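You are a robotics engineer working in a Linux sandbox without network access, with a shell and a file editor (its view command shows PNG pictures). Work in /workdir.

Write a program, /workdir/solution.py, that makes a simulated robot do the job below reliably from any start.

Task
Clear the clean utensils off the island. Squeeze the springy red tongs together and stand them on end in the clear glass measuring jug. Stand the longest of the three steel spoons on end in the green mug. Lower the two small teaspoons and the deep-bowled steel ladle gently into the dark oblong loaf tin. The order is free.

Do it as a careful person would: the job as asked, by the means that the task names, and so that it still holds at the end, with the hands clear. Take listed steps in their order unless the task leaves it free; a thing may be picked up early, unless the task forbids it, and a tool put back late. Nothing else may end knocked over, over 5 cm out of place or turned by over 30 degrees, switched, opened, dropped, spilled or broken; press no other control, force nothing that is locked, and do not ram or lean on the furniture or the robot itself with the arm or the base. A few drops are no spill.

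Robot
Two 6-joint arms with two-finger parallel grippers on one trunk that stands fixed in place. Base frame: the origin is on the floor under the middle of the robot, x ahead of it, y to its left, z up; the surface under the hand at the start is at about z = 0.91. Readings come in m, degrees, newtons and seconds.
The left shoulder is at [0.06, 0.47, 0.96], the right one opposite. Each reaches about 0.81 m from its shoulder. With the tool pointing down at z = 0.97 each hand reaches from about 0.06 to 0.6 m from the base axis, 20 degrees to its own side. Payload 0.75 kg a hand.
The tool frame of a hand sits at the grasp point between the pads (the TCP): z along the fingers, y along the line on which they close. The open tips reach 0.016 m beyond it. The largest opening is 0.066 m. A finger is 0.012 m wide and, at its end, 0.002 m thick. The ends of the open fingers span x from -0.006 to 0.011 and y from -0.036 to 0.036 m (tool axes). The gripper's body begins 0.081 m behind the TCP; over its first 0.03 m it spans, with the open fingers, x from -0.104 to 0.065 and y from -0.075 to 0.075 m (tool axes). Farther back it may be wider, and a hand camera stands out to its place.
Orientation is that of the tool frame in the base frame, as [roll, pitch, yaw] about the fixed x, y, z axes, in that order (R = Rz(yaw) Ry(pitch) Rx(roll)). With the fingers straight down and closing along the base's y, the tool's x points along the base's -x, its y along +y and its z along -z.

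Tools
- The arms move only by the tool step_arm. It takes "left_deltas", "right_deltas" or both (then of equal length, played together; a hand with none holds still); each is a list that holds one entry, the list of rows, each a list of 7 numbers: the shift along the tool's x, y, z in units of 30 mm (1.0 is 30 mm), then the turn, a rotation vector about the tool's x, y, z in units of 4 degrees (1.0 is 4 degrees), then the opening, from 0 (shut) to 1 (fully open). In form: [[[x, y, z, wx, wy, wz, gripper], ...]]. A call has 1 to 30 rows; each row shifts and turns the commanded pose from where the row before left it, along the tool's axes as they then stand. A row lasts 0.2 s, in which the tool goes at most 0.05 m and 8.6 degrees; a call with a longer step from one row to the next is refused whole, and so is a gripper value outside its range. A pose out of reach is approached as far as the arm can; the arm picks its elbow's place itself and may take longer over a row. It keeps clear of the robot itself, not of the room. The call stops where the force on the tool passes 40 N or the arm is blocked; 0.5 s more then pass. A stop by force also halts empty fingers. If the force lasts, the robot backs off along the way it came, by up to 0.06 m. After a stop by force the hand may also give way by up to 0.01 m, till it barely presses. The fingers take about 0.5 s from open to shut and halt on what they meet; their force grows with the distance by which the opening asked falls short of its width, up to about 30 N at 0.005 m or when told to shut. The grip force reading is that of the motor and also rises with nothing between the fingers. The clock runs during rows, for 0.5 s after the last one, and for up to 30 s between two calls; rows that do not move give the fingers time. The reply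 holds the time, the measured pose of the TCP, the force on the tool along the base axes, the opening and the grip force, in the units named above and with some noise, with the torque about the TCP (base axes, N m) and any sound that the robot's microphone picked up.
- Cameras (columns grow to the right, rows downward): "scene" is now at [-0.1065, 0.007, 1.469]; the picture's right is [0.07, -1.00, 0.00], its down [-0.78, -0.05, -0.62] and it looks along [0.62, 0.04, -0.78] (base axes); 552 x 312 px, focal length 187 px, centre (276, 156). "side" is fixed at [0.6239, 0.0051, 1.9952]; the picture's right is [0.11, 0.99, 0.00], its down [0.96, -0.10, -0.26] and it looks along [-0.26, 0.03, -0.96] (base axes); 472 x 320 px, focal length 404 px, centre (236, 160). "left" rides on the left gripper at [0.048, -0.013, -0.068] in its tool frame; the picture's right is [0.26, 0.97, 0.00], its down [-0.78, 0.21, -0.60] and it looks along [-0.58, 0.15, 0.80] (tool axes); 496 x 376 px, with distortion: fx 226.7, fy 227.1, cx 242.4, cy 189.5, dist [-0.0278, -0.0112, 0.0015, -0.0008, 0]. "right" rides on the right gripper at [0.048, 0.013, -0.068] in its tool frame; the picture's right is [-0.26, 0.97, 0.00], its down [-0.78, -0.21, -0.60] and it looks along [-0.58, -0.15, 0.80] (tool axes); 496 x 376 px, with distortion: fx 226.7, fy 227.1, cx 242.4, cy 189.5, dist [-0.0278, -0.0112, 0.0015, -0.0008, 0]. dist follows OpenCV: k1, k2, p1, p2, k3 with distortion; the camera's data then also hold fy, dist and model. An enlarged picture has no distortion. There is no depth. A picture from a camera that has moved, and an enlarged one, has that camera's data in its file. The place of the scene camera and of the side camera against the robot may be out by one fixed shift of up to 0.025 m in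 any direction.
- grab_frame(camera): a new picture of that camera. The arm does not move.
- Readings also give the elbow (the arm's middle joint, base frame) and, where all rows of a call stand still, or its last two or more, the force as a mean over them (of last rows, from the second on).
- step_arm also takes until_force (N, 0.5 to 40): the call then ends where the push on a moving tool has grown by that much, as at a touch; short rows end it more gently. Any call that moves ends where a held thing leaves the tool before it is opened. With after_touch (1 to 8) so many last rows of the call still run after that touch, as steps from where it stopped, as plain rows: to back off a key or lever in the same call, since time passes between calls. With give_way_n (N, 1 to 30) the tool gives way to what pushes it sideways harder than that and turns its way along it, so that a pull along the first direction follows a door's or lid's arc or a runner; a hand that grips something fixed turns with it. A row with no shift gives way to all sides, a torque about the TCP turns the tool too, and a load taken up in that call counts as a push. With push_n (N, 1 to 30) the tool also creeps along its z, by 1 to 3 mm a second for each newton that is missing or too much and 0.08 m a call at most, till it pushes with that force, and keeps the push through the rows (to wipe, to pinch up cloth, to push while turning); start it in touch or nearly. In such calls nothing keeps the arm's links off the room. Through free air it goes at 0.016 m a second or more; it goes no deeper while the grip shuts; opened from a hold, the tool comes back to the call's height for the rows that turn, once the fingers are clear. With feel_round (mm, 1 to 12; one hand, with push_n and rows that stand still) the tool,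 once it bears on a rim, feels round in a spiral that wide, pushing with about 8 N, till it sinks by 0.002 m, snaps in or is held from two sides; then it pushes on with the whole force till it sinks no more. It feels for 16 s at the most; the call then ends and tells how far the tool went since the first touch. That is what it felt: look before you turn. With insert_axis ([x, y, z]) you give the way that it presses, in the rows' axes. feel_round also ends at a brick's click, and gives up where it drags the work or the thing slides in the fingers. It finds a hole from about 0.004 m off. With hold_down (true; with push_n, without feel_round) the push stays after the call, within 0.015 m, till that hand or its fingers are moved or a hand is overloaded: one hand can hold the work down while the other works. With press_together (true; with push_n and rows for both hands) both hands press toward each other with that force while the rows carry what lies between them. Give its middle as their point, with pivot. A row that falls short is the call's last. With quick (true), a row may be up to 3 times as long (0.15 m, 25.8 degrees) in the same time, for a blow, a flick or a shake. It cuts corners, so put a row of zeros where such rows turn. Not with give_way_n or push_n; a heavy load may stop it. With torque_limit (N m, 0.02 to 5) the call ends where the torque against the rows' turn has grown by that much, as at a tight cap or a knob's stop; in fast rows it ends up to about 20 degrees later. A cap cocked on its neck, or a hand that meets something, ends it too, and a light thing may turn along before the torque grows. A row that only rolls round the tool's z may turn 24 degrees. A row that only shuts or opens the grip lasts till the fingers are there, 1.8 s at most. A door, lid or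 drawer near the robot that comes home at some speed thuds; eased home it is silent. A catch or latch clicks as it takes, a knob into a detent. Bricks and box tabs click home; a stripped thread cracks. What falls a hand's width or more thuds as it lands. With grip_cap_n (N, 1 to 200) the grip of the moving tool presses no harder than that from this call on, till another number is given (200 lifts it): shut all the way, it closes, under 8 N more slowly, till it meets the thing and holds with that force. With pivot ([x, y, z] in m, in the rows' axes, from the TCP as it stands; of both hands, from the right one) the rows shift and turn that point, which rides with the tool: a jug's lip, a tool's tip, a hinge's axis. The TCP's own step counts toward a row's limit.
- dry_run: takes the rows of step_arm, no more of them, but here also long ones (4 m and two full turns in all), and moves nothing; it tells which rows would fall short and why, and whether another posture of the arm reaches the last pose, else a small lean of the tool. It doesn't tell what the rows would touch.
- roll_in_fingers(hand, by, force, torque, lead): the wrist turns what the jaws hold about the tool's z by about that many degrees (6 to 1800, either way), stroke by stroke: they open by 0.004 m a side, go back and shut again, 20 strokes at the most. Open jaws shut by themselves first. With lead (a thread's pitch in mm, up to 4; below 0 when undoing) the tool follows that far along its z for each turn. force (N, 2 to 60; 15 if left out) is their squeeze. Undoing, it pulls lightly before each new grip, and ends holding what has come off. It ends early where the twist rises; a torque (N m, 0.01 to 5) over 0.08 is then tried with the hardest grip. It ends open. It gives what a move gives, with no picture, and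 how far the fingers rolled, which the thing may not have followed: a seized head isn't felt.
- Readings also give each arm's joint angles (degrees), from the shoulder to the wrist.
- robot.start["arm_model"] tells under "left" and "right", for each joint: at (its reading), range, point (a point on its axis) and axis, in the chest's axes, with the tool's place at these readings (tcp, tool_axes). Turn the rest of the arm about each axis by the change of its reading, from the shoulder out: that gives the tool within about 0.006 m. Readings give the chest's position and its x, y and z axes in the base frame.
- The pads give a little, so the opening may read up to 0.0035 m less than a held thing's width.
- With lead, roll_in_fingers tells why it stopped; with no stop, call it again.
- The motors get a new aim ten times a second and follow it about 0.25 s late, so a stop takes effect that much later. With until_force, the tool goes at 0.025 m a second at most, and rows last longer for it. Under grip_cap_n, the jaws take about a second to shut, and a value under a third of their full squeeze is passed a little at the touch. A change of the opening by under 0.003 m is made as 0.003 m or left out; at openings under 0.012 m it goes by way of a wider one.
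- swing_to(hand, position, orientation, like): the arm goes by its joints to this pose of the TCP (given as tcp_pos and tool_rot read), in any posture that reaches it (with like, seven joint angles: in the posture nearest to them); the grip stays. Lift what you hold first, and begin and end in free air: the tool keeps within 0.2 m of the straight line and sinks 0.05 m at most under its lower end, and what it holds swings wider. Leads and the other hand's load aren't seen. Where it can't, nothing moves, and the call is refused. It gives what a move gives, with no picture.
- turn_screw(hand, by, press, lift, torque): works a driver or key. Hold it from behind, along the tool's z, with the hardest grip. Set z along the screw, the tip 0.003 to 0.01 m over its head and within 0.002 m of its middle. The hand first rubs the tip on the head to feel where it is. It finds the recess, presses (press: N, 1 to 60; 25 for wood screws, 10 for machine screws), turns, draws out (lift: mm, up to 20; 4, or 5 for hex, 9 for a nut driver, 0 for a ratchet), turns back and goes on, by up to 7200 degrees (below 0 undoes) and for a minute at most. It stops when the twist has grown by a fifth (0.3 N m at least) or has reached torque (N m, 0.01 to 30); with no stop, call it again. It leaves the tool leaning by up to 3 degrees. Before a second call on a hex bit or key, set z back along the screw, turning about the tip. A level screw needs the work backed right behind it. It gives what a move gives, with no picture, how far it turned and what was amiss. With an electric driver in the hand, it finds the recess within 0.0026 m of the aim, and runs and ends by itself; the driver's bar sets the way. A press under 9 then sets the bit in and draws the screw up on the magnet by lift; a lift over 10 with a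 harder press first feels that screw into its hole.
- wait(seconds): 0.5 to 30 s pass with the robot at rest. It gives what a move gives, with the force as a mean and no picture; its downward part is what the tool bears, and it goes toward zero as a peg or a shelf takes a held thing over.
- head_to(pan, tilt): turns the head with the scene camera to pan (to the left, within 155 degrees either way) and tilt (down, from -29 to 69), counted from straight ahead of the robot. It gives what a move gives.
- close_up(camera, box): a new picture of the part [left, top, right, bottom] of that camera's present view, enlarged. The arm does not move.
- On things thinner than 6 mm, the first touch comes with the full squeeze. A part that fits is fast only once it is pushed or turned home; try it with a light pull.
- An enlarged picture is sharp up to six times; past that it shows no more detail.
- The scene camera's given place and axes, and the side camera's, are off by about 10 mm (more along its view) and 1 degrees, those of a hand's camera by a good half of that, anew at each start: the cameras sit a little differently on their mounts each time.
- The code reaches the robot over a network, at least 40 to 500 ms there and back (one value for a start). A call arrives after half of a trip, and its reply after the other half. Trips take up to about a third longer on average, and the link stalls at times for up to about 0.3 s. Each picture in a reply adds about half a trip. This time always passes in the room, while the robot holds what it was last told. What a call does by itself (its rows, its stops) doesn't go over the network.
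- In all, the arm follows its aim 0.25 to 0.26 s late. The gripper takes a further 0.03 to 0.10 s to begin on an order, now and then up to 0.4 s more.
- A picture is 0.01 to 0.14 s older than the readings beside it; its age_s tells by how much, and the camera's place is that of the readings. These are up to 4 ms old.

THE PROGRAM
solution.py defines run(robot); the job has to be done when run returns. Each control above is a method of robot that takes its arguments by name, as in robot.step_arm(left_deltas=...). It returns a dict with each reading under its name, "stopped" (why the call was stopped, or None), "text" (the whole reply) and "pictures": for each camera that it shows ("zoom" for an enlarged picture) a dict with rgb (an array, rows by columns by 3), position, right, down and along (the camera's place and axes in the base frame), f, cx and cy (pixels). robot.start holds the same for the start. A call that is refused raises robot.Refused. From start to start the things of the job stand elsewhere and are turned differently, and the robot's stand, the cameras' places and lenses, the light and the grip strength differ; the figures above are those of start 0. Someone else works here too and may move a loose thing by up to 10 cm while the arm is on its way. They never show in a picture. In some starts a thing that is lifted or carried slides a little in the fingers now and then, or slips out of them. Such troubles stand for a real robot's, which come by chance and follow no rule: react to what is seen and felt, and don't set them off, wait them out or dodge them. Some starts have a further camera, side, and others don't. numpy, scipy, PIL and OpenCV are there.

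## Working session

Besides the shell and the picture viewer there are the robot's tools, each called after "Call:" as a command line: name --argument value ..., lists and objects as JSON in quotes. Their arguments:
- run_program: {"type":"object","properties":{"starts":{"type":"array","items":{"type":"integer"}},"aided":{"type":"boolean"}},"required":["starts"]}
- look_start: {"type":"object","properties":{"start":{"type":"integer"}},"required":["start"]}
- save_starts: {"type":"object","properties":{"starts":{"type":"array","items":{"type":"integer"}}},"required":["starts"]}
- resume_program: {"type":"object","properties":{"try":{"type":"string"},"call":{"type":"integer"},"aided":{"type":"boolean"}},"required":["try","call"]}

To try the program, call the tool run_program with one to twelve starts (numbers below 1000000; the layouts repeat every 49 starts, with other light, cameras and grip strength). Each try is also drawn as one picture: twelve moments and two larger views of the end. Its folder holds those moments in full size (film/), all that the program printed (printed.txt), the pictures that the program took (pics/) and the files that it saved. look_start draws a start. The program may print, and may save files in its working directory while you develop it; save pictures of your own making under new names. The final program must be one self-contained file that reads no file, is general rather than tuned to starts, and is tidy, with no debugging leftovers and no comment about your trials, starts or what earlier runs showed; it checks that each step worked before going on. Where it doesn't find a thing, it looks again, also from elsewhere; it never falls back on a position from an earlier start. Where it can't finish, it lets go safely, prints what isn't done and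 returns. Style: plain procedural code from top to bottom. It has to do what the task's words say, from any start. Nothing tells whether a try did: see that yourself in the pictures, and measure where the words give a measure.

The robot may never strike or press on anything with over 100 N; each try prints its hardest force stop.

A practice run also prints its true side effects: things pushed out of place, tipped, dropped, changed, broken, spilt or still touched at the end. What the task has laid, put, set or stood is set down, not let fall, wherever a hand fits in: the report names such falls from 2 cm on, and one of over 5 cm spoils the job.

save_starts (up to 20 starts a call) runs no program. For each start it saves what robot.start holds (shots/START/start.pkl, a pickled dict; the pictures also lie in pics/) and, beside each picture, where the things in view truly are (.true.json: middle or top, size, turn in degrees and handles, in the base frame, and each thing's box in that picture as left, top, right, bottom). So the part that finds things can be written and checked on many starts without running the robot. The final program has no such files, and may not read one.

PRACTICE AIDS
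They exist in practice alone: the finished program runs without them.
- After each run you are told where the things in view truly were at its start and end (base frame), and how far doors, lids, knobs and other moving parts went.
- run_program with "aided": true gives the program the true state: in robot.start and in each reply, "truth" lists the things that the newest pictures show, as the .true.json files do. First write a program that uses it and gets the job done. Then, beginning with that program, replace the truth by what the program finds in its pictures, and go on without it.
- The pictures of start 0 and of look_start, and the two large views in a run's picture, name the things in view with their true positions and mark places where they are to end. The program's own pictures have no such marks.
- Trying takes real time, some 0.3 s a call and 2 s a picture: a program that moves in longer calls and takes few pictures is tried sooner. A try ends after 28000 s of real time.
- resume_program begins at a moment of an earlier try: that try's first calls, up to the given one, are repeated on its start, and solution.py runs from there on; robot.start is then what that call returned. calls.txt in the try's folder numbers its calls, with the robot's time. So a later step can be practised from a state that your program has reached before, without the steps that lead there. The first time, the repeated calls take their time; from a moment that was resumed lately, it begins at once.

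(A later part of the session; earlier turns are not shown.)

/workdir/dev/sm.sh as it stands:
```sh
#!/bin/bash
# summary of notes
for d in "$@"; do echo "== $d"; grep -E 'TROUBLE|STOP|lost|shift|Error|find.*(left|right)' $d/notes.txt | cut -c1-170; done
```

Call:
run_program --starts '[0,25,41,43,16,20,33,2,27,15]' --aided true

```text
start 0: the program ran to its end; ended at 378 s after 239 calls; force stops 0; side effects: none; picture: runs/008_start0/film.png
truly, at the start (base frame, m): tongs middle [0.419, -0.321, 0.925], turned 94.0 degrees; measuring jug top [0.58, -0.18, 0.917], turned -90.0 degrees; spoon middle [0.39, 0.03, 0.919], turned -90.0 degrees; mug top [0.641, 0.025, 0.917], turned 138.0 degrees; teaspoon middle [0.483, 0.143, 0.917], turned 97.0 degrees; loaf tin middle [0.3, -0.18, 0.945], turned -90.0 degrees; teaspoon middle [0.307, 0.083, 0.917], turned 82.0 degrees; sauce ladle middle [0.532, -0.356, 0.94], turned 72.0 degrees; torch gas knob middle [0.525, 0.595, 1.058], turned to 0.0 degrees (shut 0.0, open 90.0); torch igniter middle [0.514, 0.624, 1.03], slid to -0.0 (shut 0.0, open 0.005); kitchen torch middle [0.535, 0.569, 0.98], turned -70.0 degrees; baked custard middle [0.56, 0.465, 0.934], turned -60.0 degrees; measuring jug middle [0.58, -0.157, 0.969], turned -90.0 degrees; sugar bowl middle [0.545, 0.35, 0.946], turned -90.0 degrees; kitchen timer dial middle [0.665, 0.43, 0.958], turned to 0.0 degrees (shut 0.0, open 355.0); kitchen timer middle [0.665, 0.43, 0.927], turned -100.0 degrees
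truly, at the end (base frame, m): tongs middle [0.624, -0.184, 1.049], turned -171.0 degrees; measuring jug top [0.58, -0.18, 0.917], turned -90.0 degrees; spoon middle [0.659, 0.005, 0.993], turned 128.0 degrees; mug top [0.641, 0.025, 0.917], turned 138.0 degrees; teaspoon middle [0.283, -0.152, 0.921], turned 86.0 degrees; loaf tin middle [0.299, -0.179, 0.945], turned -92.0 degrees; teaspoon middle [0.327, -0.173, 0.934], turned 103.0 degrees; sauce ladle middle [0.312, -0.182, 0.941], turned 83.0 degrees; torch gas knob middle [0.525, 0.595, 1.058], turned to 0.0 degrees (shut 0.0, open 90.0); kitchen torch middle [0.535, 0.569, 0.98], turned -70.0 degrees; sugar bowl middle [0.545, 0.35, 0.946], turned -90.0 degrees; baked custard middle [0.56, 0.465, 0.934], turned -60.0 degrees
truly, parts that move: torch gas knob turns from 0 (shut) to 90 (open) degrees: 0 at the start, 0 to 0 on the way, 0 at the end; torch igniter slides from 0 (shut) to 5 (open) mm: -0 at the start, -0 to -0 on the way, -0 at the end; kitchen timer dial turns from 0 (shut) to 355 (open) degrees: 0 at the start, 0 to 0 on the way, 0 at the end

start 25: the program ran to its end; ended at 338 s after 229 calls; force stops 1, the hardest at 40 N; side effects: none; picture: runs/008_start25/film.png
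truly, at the start (base frame, m): tongs middle [0.475, -0.089, 0.925], turned -79.0 degrees; measuring jug top [0.63, -0.03, 0.917], turned -90.0 degrees; spoon middle [0.44, 0.18, 0.919], turned -90.0 degrees; mug top [0.689, 0.172, 0.917], turned -91.0 degrees; teaspoon middle [0.534, 0.301, 0.917], turned 65.0 degrees; loaf tin middle [0.329, -0.033, 0.945], turned -89.0 degrees; teaspoon middle [0.332, 0.321, 0.917], turned -160.0 degrees; sauce ladle middle [0.58, -0.23, 0.94], turned 90.0 degrees
truly, at the end (base frame, m): tongs middle [0.652, -0.028, 1.053], turned -152.0 degrees; measuring jug top [0.63, -0.03, 0.917], turned -90.0 degrees; spoon middle [0.715, 0.164, 0.993], turned 167.0 degrees; mug top [0.689, 0.172, 0.917], turned -91.0 degrees; teaspoon middle [0.302, -0.031, 0.921], turned 91.0 degrees; loaf tin middle [0.329, -0.033, 0.945], turned -89.0 degrees; teaspoon middle [0.354, -0.032, 0.921], turned -87.0 degrees; sauce ladle middle [0.341, -0.029, 0.94], turned 87.0 degrees; sugar bowl middle [0.595, 0.5, 0.946], turned -90.0 degrees
truly, parts that move: kitchen timer dial turns from 0 (shut) to 355 (open) degrees: 0 at the start, 0 to 0 on the way, 0 at the end; torch gas knob turns from 0 (shut) to 90 (open) degrees: 0 at the start, 0 to 0 on the way, 0 at the end

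start 41: the program ran to its end; ended at 464 s after 242 calls; force stops 2, the hardest at 41 N; side effects: none; picture: runs/008_start41/film.png
truly, at the start (base frame, m): tongs middle [0.405, -0.101, 0.925], turned 89.0 degrees; measuring jug top [0.638, 0.091, 0.917], turned 7.0 degrees; spoon middle [0.39, 0.23, 0.919], turned -90.0 degrees; mug top [0.66, 0.265, 0.917], turned -99.0 degrees; teaspoon middle [0.505, 0.32, 0.917], turned 84.0 degrees; loaf tin middle [0.286, 0.034, 0.945], turned -88.0 degrees; teaspoon middle [0.308, 0.313, 0.917], turned 58.0 degrees; sauce ladle middle [0.556, -0.115, 0.94], turned 87.0 degrees; measuring jug middle [0.615, 0.088, 0.969], turned 7.0 degrees; split vanilla pod middle [0.605, 0.329, 0.912], turned -98.0 degrees; mug middle [0.657, 0.247, 0.957], turned -99.0 degrees
truly, at the end (base frame, m): tongs middle [0.656, 0.05, 1.048], turned 127.0 degrees; measuring jug top [0.638, 0.091, 0.917], turned 7.0 degrees; spoon middle [0.687, 0.267, 0.993], turned -178.0 degrees; mug top [0.66, 0.265, 0.917], turned -99.0 degrees; teaspoon middle [0.263, 0.034, 0.921], turned 95.0 degrees; loaf tin middle [0.286, 0.034, 0.945], turned -88.0 degrees; teaspoon middle [0.305, 0.041, 0.921], turned 91.0 degrees; sauce ladle middle [0.274, 0.04, 0.941], turned 99.0 degrees; sugar bowl middle [0.545, 0.55, 0.946], turned -90.0 degrees
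truly, parts that move: kitchen timer dial turns from 0 (shut) to 355 (open) degrees: 0 at the start, 0 to 0 on the way, 0 at the end; torch gas knob turns from 0 (shut) to 90 (open) degrees: 0 at the start, 0 to 0 on the way, 0 at the end

start 43: the program ran to its end; ended at 448 s after 294 calls; force stops 0; side effects: teaspoon was dropped, not set down; teaspoon was let fall 9 cm into its place; picture: runs/008_start43/film.png
truly, at the start (base frame, m): tongs middle [0.46, -0.08, 0.925], turned -89.0 degrees; measuring jug top [0.63, -0.03, 0.917], turned -90.0 degrees; spoon middle [0.455, 0.211, 0.919], turned 101.0 degrees; mug top [0.611, 0.212, 0.917], turned 16.0 degrees; teaspoon middle [0.513, 0.343, 0.917], turned 175.0 degrees; loaf tin middle [0.35, -0.03, 0.945], turned -90.0 degrees; teaspoon middle [0.332, 0.28, 0.917], turned 170.0 degrees; sauce ladle middle [0.529, -0.305, 0.94], turned 90.0 degrees; mug middle [0.628, 0.217, 0.957], turned 16.0 degrees
truly, at the end (base frame, m): tongs middle [0.655, -0.028, 1.053], turned -157.0 degrees; measuring jug top [0.63, -0.03, 0.917], turned -90.0 degrees; spoon middle [0.634, 0.197, 0.993], turned 137.0 degrees; mug top [0.611, 0.212, 0.917], turned 16.0 degrees; teaspoon middle [0.347, -0.042, 0.921], turned 96.0 degrees; loaf tin middle [0.35, -0.03, 0.945], turned -90.0 degrees; teaspoon middle [0.364, -0.037, 0.921], turned -87.0 degrees; sauce ladle middle [0.529, -0.305, 0.94], turned 90.0 degrees; sugar bowl middle [0.595, 0.5, 0.946], turned -90.0 degrees; torch gas knob middle [0.575, 0.745, 1.058], turned to 0.0 degrees (shut 0.0, open 90.0)
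truly, parts that move: torch gas knob turns from 0 (shut) to 90 (open) degrees: 0 at the start, 0 to 0 on the way, 0 at the end; kitchen timer dial turns from 0 (shut) to 355 (open) degrees: 0 at the start, 0 to 0 on the way, 0 at the end
Not done: a teaspoon is not in the tin.
Not done: a ladle is not in the tin.

start 16: the program ran to its end; ended at 660 s after 365 calls; force stops 3, the hardest at 62 N; side effects: none; picture: runs/008_start16/film.png
truly, at the start (base frame, m): tongs middle [0.494, -0.063, 0.925], turned -95.0 degrees; measuring jug top [0.63, 0.07, 0.917], turned -90.0 degrees; spoon middle [0.44, 0.28, 0.919], turned -90.0 degrees; mug top [0.64, 0.254, 0.917], turned 17.0 degrees; teaspoon middle [0.488, 0.478, 0.917], turned -172.0 degrees; loaf tin middle [0.35, 0.07, 0.945], turned -90.0 degrees; teaspoon middle [0.368, 0.331, 0.917], turned -85.0 degrees; sauce ladle middle [0.593, -0.172, 0.94], turned -96.0 degrees; measuring jug middle [0.63, 0.093, 0.969], turned -90.0 degrees; mug middle [0.657, 0.259, 0.957], turned 17.0 degrees
truly, at the end (base frame, m): tongs middle [0.624, 0.026, 1.049], turned 68.0 degrees; measuring jug top [0.63, 0.07, 0.917], turned -90.0 degrees; spoon middle [0.667, 0.251, 0.992], turned 174.0 degrees; mug top [0.64, 0.254, 0.917], turned 17.0 degrees; teaspoon middle [0.335, 0.066, 0.921], turned 91.0 degrees; loaf tin middle [0.356, 0.069, 0.945], turned -87.0 degrees; teaspoon middle [0.367, 0.072, 0.921], turned -89.0 degrees; sauce ladle middle [0.357, 0.073, 0.941], turned -87.0 degrees
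truly, parts that move: kitchen timer dial turns from 0 (shut) to 355 (open) degrees: 0 at the start, 0 to 0 on the way, 0 at the end

start 20: the program ran to its end; ended at 508 s after 267 calls; force stops 1, the hardest at 43 N; side effects: none; picture: runs/008_start20/film.png
truly, at the start (base frame, m): tongs middle [0.409, -0.196, 0.925], turned -88.0 degrees; measuring jug top [0.58, -0.13, 0.917], turned -90.0 degrees; spoon middle [0.335, 0.085, 0.919], turned -162.0 degrees; mug top [0.608, 0.041, 0.917], turned 142.0 degrees; teaspoon middle [0.469, 0.04, 0.917], turned 80.0 degrees; loaf tin middle [0.3, -0.13, 0.945], turned -90.0 degrees; teaspoon middle [0.352, 0.236, 0.917], turned -22.0 degrees; sauce ladle middle [0.529, -0.318, 0.94], turned -109.0 degrees; torch gas knob middle [0.525, 0.645, 1.058], turned to 0.0 degrees (shut 0.0, open 90.0); kitchen torch middle [0.535, 0.619, 0.98], turned -70.0 degrees; sugar bowl middle [0.545, 0.4, 0.946], turned -90.0 degrees; baked custard middle [0.56, 0.515, 0.934], turned -60.0 degrees; measuring jug middle [0.58, -0.107, 0.969], turned -90.0 degrees; kitchen timer dial middle [0.665, 0.48, 0.958], turned to 0.0 degrees (shut 0.0, open 355.0); kitchen timer middle [0.665, 0.48, 0.927], turned -100.0 degrees; ramekin middle [0.668, -0.197, 0.934], turned 12.0 degrees
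truly, at the end (base frame, m): tongs middle [0.617, -0.106, 1.049], turned -133.0 degrees; measuring jug top [0.58, -0.13, 0.917], turned -90.0 degrees; spoon middle [0.634, 0.033, 0.993], turned 160.0 degrees; mug top [0.608, 0.041, 0.917], turned 142.0 degrees; teaspoon middle [0.553, 0.069, 0.917], turned 86.0 degrees; loaf tin middle [0.3, -0.13, 0.945], turned -90.0 degrees; teaspoon middle [0.328, -0.123, 0.921], turned -90.0 degrees; sauce ladle middle [0.29, -0.13, 0.94], turned -95.0 degrees; torch gas knob middle [0.525, 0.645, 1.058], turned to 0.0 degrees (shut 0.0, open 90.0); sugar bowl middle [0.545, 0.4, 0.946], turned -90.0 degrees; kitchen torch middle [0.535, 0.619, 0.98], turned -70.0 degrees; baked custard middle [0.56, 0.515, 0.934], turned -60.0 degrees
truly, parts that move: torch gas knob turns from 0 (shut) to 90 (open) degrees: 0 at the start, 0 to 0 on the way, 0 at the end; kitchen timer dial turns from 0 (shut) to 355 (open) degrees: 0 at the start, 0 to 0 on the way, 0 at the end
Not done: a teaspoon is not in the tin.

start 33: the program ran to its end; ended at 597 s after 343 calls; force stops 0; side effects: measuring jug tipped; measuring jug was pushed out of place; picture: runs/008_start33/film.png
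truly, at the start (base frame, m): tongs middle [0.508, -0.251, 0.925], turned -89.0 degrees; measuring jug top [0.642, -0.058, 0.917], turned -78.0 degrees; spoon middle [0.423, 0.117, 0.919], turned 93.0 degrees; mug top [0.615, 0.199, 0.917], turned 30.0 degrees; teaspoon middle [0.51, 0.14, 0.917], turned -90.0 degrees; loaf tin middle [0.366, -0.183, 0.945], turned 109.0 degrees; teaspoon middle [0.37, 0.11, 0.917], turned -90.0 degrees; sauce ladle middle [0.58, -0.33, 0.94], turned 90.0 degrees; torch gas knob middle [0.575, 0.645, 1.058], turned to 0.0 degrees (shut 0.0, open 90.0); torch igniter middle [0.564, 0.674, 1.03], slid to -0.0 (shut 0.0, open 0.005); kitchen torch middle [0.585, 0.619, 0.98], turned -70.0 degrees; sugar bowl middle [0.595, 0.4, 0.946], turned -90.0 degrees; baked custard middle [0.61, 0.515, 0.934], turned -60.0 degrees; measuring jug middle [0.637, -0.036, 0.969], turned -78.0 degrees
truly, at the end (base frame, m): tongs middle [0.558, -0.243, 0.925], turned 57.0 degrees; measuring jug top [0.735, 0.024, 0.95], turned -34.0 degrees; spoon middle [0.635, 0.182, 0.992], turned 143.0 degrees; mug top [0.615, 0.199, 0.917], turned 30.0 degrees; teaspoon middle [0.337, -0.164, 0.921], turned -78.0 degrees; loaf tin middle [0.365, -0.182, 0.945], turned 109.0 degrees; teaspoon middle [0.385, -0.187, 0.921], turned 111.0 degrees; sauce ladle middle [0.588, -0.342, 0.94], turned 87.0 degrees; torch gas knob middle [0.575, 0.645, 1.058], turned to 0.0 degrees (shut 0.0, open 90.0); sugar bowl middle [0.595, 0.4, 0.946], turned -90.0 degrees; kitchen torch middle [0.585, 0.619, 0.98], turned -70.0 degrees; baked custard middle [0.61, 0.515, 0.934], turned -60.0 degrees
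truly, parts that move: torch gas knob turns from 0 (shut) to 90 (open) degrees: 0 at the start, 0 to 0 on the way, 0 at the end; torch igniter slides from 0 (shut) to 5 (open) mm: -0 at the start, -0 to -0 on the way, -0 at the end; kitchen timer dial turns from 0 (shut) to 355 (open) degrees: 0 at the start, 0 to 0 on the way, 0 at the end
Not done: a ladle is not in the tin.

start 2: the program ran to its end; ended at 360 s after 222 calls; force stops 2, the hardest at 44 N; side effects: none; picture: runs/008_start2/film.png
truly, at the start (base frame, m): tongs middle [0.405, -0.235, 0.925], turned 90.0 degrees; measuring jug top [0.544, -0.131, 0.917], turned 93.0 degrees; spoon middle [0.39, 0.08, 0.919], turned -90.0 degrees; mug top [0.652, 0.092, 0.917], turned -112.0 degrees; teaspoon middle [0.484, 0.065, 0.917], turned 43.0 degrees; loaf tin middle [0.3, -0.13, 0.945], turned -90.0 degrees; teaspoon middle [0.333, 0.183, 0.917], turned -95.0 degrees; sauce ladle middle [0.48, -0.355, 0.94], turned -86.0 degrees; torch gas knob middle [0.525, 0.645, 1.058], turned to 0.0 degrees (shut 0.0, open 90.0); measuring jug middle [0.545, -0.154, 0.969], turned 93.0 degrees; kitchen torch middle [0.534, 0.619, 0.98], turned -70.0 degrees; sugar bowl middle [0.545, 0.4, 0.946], turned -90.0 degrees; baked custard middle [0.56, 0.515, 0.934], turned -60.0 degrees; kitchen timer dial middle [0.665, 0.48, 0.958], turned to 0.0 degrees (shut 0.0, open 355.0); kitchen timer middle [0.665, 0.48, 0.927], turned -100.0 degrees; ramekin middle [0.668, -0.197, 0.934], turned 12.0 degrees
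truly, at the end (base frame, m): tongs middle [0.588, -0.128, 1.049], turned -163.0 degrees; measuring jug top [0.544, -0.131, 0.917], turned 93.0 degrees; spoon middle [0.676, 0.077, 0.993], turned 162.0 degrees; mug top [0.652, 0.092, 0.917], turned -112.0 degrees; teaspoon middle [0.293, -0.126, 0.921], turned -92.0 degrees; loaf tin middle [0.301, -0.131, 0.945], turned -90.0 degrees; teaspoon middle [0.321, -0.137, 0.925], turned -86.0 degrees; sauce ladle middle [0.314, -0.128, 0.945], turned -89.0 degrees; sugar bowl middle [0.545, 0.4, 0.946], turned -90.0 degrees; kitchen torch middle [0.534, 0.619, 0.98], turned -70.0 degrees; baked custard middle [0.56, 0.515, 0.934], turned -60.0 degrees
truly, parts that move: torch gas knob turns from 0 (shut) to 90 (open) degrees: 0 at the start, 0 to 0 on the way, 0 at the end; kitchen timer dial turns from 0 (shut) to 355 (open) degrees: 0 at the start, 0 to 0 on the way, 0 at the end

start 27: the program ran to its end; ended at 442 s after 250 calls; force stops 2, the hardest at 46 N; side effects: none; picture: runs/008_start27/film.png
truly, at the start (base frame, m): tongs middle [0.455, -0.035, 0.925], turned 90.0 degrees; measuring jug top [0.63, 0.07, 0.917], turned -90.0 degrees; spoon middle [0.44, 0.28, 0.919], turned -90.0 degrees; mug top [0.705, 0.272, 0.917], turned 79.0 degrees; teaspoon middle [0.494, 0.307, 0.917], turned 86.0 degrees; loaf tin middle [0.333, 0.012, 0.945], turned 87.0 degrees; teaspoon middle [0.328, 0.25, 0.917], turned -48.0 degrees; sauce ladle middle [0.561, -0.136, 0.94], turned -116.0 degrees; measuring jug middle [0.63, 0.093, 0.969], turned -90.0 degrees
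truly, at the end (base frame, m): tongs middle [0.649, 0.029, 1.049], turned 128.0 degrees; measuring jug top [0.63, 0.07, 0.917], turned -90.0 degrees; spoon middle [0.732, 0.271, 0.993], turned -178.0 degrees; mug top [0.705, 0.272, 0.917], turned 79.0 degrees; teaspoon middle [0.354, 0.016, 0.921], turned 85.0 degrees; loaf tin middle [0.332, 0.012, 0.945], turned 86.0 degrees; teaspoon middle [0.32, 0.014, 0.921], turned -89.0 degrees; sauce ladle middle [0.561, -0.136, 0.94], turned -116.0 degrees; sugar bowl middle [0.595, 0.6, 0.946], turned -90.0 degrees
truly, parts that move: kitchen timer dial turns from 0 (shut) to 355 (open) degrees: 0 at the start, 0 to 0 on the way, 0 at the end
Not done: a ladle is not in the tin.

start 15: the program ran to its end; ended at 417 s after 243 calls; force stops 0; side effects: none; picture: runs/008_start15/film.png
truly, at the start (base frame, m): tongs middle [0.532, -0.209, 0.925], turned 100.0 degrees; measuring jug top [0.68, -0.08, 0.917], turned -90.0 degrees; spoon middle [0.519, 0.115, 0.919], turned -101.0 degrees; mug top [0.725, 0.121, 0.917], turned 151.0 degrees; teaspoon middle [0.464, 0.296, 0.917], turned 24.0 degrees; loaf tin middle [0.4, -0.08, 0.945], turned -90.0 degrees; teaspoon middle [0.376, 0.146, 0.917], turned -70.0 degrees; sauce ladle middle [0.65, -0.319, 0.94], turned 91.0 degrees
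truly, at the end (base frame, m): tongs middle [0.695, -0.09, 1.053], turned 180.0 degrees; measuring jug top [0.68, -0.08, 0.917], turned -90.0 degrees; spoon middle [0.752, 0.118, 0.993], turned 165.0 degrees; mug top [0.725, 0.121, 0.917], turned 151.0 degrees; teaspoon middle [0.407, -0.073, 0.921], turned -86.0 degrees; loaf tin middle [0.392, -0.082, 0.945], turned -87.0 degrees; teaspoon middle [0.374, -0.077, 0.921], turned -95.0 degrees; sauce ladle middle [0.38, -0.091, 0.937], turned 97.0 degrees; torch gas knob middle [0.625, 0.695, 1.058], turned to 0.0 degrees (shut 0.0, open 90.0)
truly, parts that move: torch gas knob turns from 0 (shut) to 90 (open) degrees: 0 at the start, 0 to 0 on the way, 0 at the end; kitchen timer dial turns from 0 (shut) to 355 (open) degrees: 0 at the start, 0 to 0 on the way, 0 at the end
```

```bash
cd /workdir; dev/sm.sh runs/008_start* | sed 's/(the readings.*//; s/the force on the tool passed its limit at/F/; s/; the commanded.*//'
```

```text
== runs/008_start0
115 TROUBLE the ladle is not where it was
129 TROUBLE the ladle is not where it was
== runs/008_start15
116 TROUBLE the ladle is not where it was
197 find ladle left [(0.24), (0.21), (0.1), (0.07)] [(0.17)] [0.688 0.217 0.91 ]
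201 find ladle left [(0.29), (0.28), (0.22), (0.13)] [(0.28), (0.27)] [0.758 0.349 0.91 ]
206 find ladle left [(0.32), (0.3), (0.29), (0.24)] [(0.3), (0.29), (0.22)] [0.307 0.071 0.91 ]
210 find ladle right [(0.21), (0.2), (0.18), (0.17)] [(0.35)] [ 0.683 -0.246  0.91 ]
243 lost tin 0.77 [-0.0087 -0.0015  0.    ]
== runs/008_start16
58 STOP stopped in row 1 (left hand): F 50 N 
60 STOP stopped in row 7 (left hand): the held thing left the tool
60 TROUBLE the left arm was stopped in row 7 (left hand): the held thing left the tool
114 STOP stopped in row 1 (left hand): F 62 N 
115 TROUBLE the fingers aren't holding the teaspoon
121 lost teaspoon 0.01 [0.0104 0.0065 0.    ]
128 TROUBLE the ladle is not where it was
150 STOP stopped in row 8 (right hand): the held thing left the tool
150 TROUBLE the right arm was stopped in row 8 (right hand): the held thing left the tool
159 shift teaspoon [0.521 0.02  0.91 ] [0.501 0.15  0.91 ] 30.4 ('left', 0, 0, array([-0.02 , -0.12 ,  0.308, -0.029]))
161 TROUBLE the teaspoon is not where it was
173 TROUBLE the teaspoon is not where it was
213 lost teaspoon 0.12 [ 0.0009 -0.001   0.    ]
217 shift tongs [ 0.474 -0.051  0.91 ] [0.504 0.149 0.91 ] 29.8 ('left', 0, -1, array([-0.026, -0.471,  0.156,  0.063]))
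221 TROUBLE the tongs is not where it was
225 lost teaspoon 0.12 [0.0022 0.002  0.    ]
261 lost teaspoon 0.08 [ 0.003  -0.0017  0.    ]
303 TROUBLE the teaspoon is not where it was
313 TROUBLE the teaspoon is not where it was
323 TROUBLE the teaspoon is not where it was
345 STOP stopped in row 1 (left hand): F 46 N 
== runs/008_start2
56 STOP stopped in row 1 (left hand): F 44 N 
125 STOP stopped in row 1 (right hand): F 40 N 
185 TROUBLE the tongs is not where it was
== runs/008_start20
50 TROUBLE the teaspoon is not where it was
73 STOP stopped in row 1 (left hand): F 43 N 
176 shift tongs [ 0.42  -0.185  0.91 ] [ 0.48  -0.215  0.91 ] 1.0 ('right', 0, 1, array([ 0.01 ,  0.072, -0.091, -0.002]))
236 find teaspoon left [(0.34), (0.14), (0.12), (0.12)] [(0.29)] [0.618 0.201 0.91 ]
242 TROUBLE the teaspoon is not where it was
252 find teaspoon left [(0.3), (0.15), (0.15), (0.11)] [(0.25)] [0.626 0.197 0.91 ]
255 find teaspoon left [(0.33), (0.26), (0.25), (0.25)] [(0.33)] [0.615 0.207 0.91 ]
261 TROUBLE the teaspoon is not where it was
== runs/008_start25
90 STOP stopped in row 1 (left hand): F 40 N 
118 TROUBLE the ladle is not where it was
129 TROUBLE the ladle is not where it was
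== runs/008_start27
90 STOP stopped in row 1 (left hand): F 44 N 
118 TROUBLE the ladle is not where it was
131 TROUBLE the ladle is not where it was
151 STOP stopped in row 1 (left hand): F 46 N 
172 shift tongs [ 0.468 -0.052  0.91 ] [0.488 0.058 0.91 ] 7.3 ('left', 1, 1, array([ 0.014,  0.434,  0.02 , -0.003]))
233 TROUBLE the ladle is not where it was
245 TROUBLE the ladle is not where it was
== runs/008_start33
55 TROUBLE the fingers aren't holding the teaspoon
61 lost teaspoon 0.02 [0.0066 0.0094 0.    ]
76 STOP stopped in row 5 (left hand): the held thing left the tool
76 TROUBLE the left arm was stopped in row 5 (left hand): the held thing left the tool
96 STOP stopped in row 6 (left hand): the held thing left the tool
96 TROUBLE the left arm was stopped in row 6 (left hand): the held thing left the tool
100 lost teaspoon 0.14 [-0.0035 -0.0021  0.    ]
132 lost teaspoon 0.14 [-0.0037 -0.0021  0.    ]
142 TROUBLE the ladle is not where it was
157 TROUBLE the teaspoon is not where it was
171 TROUBLE the ladle is not where it was
176 lost teaspoon 0.14 [-0.0037 -0.0021  0.    ]
192 STOP stopped in row 6 (left hand): the held thing left the tool
192 TROUBLE the left arm was stopped in row 6 (left hand): the held thing left the tool
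197 lost teaspoon 0.01 [-0.0017  0.0086  0.    ]
232 shift tongs [ 0.502 -0.234  0.91 ] [ 0.522 -0.154  0.91 ] 1.5 ('right', 0, 1, array([0.004, 0.018, 0.046, 0.001]))
250 lost tongs 0.72 [0.0074 0.0047 0.    ]
284 lost ladle 0.48 [ 0.0088 -0.012   0.    ]
325 TROUBLE the ladle is not where it was
338 TROUBLE the ladle is not where it was
== runs/008_start41
57 STOP stopped in row 1 (left hand): F 40 N 
85 TROUBLE the teaspoon is not where it was
105 STOP stopped in row 3 (left hand): F 41 N 
193 shift tongs [ 0.434 -0.12   0.91 ] [0.464 0.05  0.91 ] 8.3 ('right', 0, 1, array([-0.017, -0.416, -0.076, -0.002]))
== runs/008_start43
57 TROUBLE the fingers aren't holding the teaspoon
106 TROUBLE the ladle is not where it was
121 TROUBLE the ladle is not where it was
163 shift tongs [ 0.435 -0.081  0.91 ] [ 0.485 -0.071  0.91 ] 3.0 ('right', 1, 1, array([ 0.012,  0.291, -0.072, -0.001]))
223 TROUBLE the ladle is not where it was
238 TROUBLE the ladle is not where it was
249 find teaspoon left [(0.26), (0.16), (0.13), (0.13)] [(0.1)] [0.706 0.329 0.91 ]
252 find teaspoon left [(0.28), (0.28), (0.27), (0.16)] [(0.12)] [0.648 0.333 0.91 ]
255 find teaspoon left [(0.17), (0.13), (0.13), (0.09)] [(0.09)] [0.244 0.389 0.91 ]
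260 find teaspoon right [(0.31), (0.21), (0.16), (0.14)] [(0.12), (0.04)] [ 0.614 -0.652  0.91 ]
264 find teaspoon right [(0.26), (0.23), (0.17), (0.16)] [(0.24), (0.19)] [ 0.502 -0.299  0.91 ]
269 find teaspoon right [(0.22), (0.2), (0.18), (0.09)] [(0.21), (0.21), (0.17)] [ 0.245 -0.192  0.91 ]
273 find teaspoon left [(0.27), (0.17), (0.16), (0.15)] [(0.13)] [0.642 0.304 0.91 ]
277 find teaspoon left [(0.31), (0.28), (0.24), (0.15)] [(0.13), (0.13)] [0.647 0.331 0.91 ]
280 find teaspoon left [(0.24), (0.15), (0.13), (0.1)] [(0.11)] [0.245 0.387 0.91 ]
286 find teaspoon right [(0.24), (0.21), (0.2), (0.14)] [(0.21), (0.14), (0.12)] [ 0.501 -0.286  0.91 ]
290 find teaspoon right [(0.26), (0.23), (0.17), (0.17)] [(0.27), (0.23)] [0.251 0.049 0.91 ]
294 find teaspoon right [(0.21), (0.16), (0.15), (0.08)] [(0.2), (0.15)] [ 0.243 -0.187  0.91 ]
```

```bash
cd /workdir; ls; ls src dev runs | head -120; wc -l src/*.py
```

```text
dev
pics
runs
shots
solution.py
src
start0
dev:
ab.py
build.sh
cam006.pkl
cand.py
cand2.py
cand3.py
cand4.py
candF.pkl
cand_0.pkl
cand_1.pkl
ds.py
exp2.py
exp3.py
fake.py
kin.py
lad.py
lag.py
m.png
m1.png
mo.py
mont.py
pl.py
reg.pkl
reg0.png
reg1.png
reg13.png
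reg16.png
reg2.png
reg20.png
reg25.png
reg2_0.pkl
reg2_1.pkl
reg33.png
reg41.png
reg43.png
reg6.png
reg7.png
sm.sh
t1.py
t2.py
t3.py
t4.py
t5.py
t6.py
t7.py
t8.py
t9.py
tab.py
tab2.py
tr.py
truecam.py
tt.py
v1.py
v10.py
v2.py
v3.py
v4.py
v5.py
v6.py
v7.py
v8.py
v9.py
vis0.py
wrap.py

runs:
004_start0
005_start0
005_start3
006_start0
006_start1
006_start13
006_start16
006_start2
006_start20
006_start25
006_start33
006_start41
006_start43
006_start6
006_start7
007_start0
007_start25
007_start41
007_start43
007_start7
008_start0
008_start15
008_start16
008_start2
008_start20
008_start25
008_start27
008_start33
008_start41
008_start43

src:
p1.py
p2.py
p3.py
p4.py
p5.py
p6.py
p7.py
  124 src/p1.py
  269 src/p2.py
   55 src/p3.py
  115 src/p4.py
  241 src/p5.py
  188 src/p6.py
  199 src/p7.py
 1191 total
```

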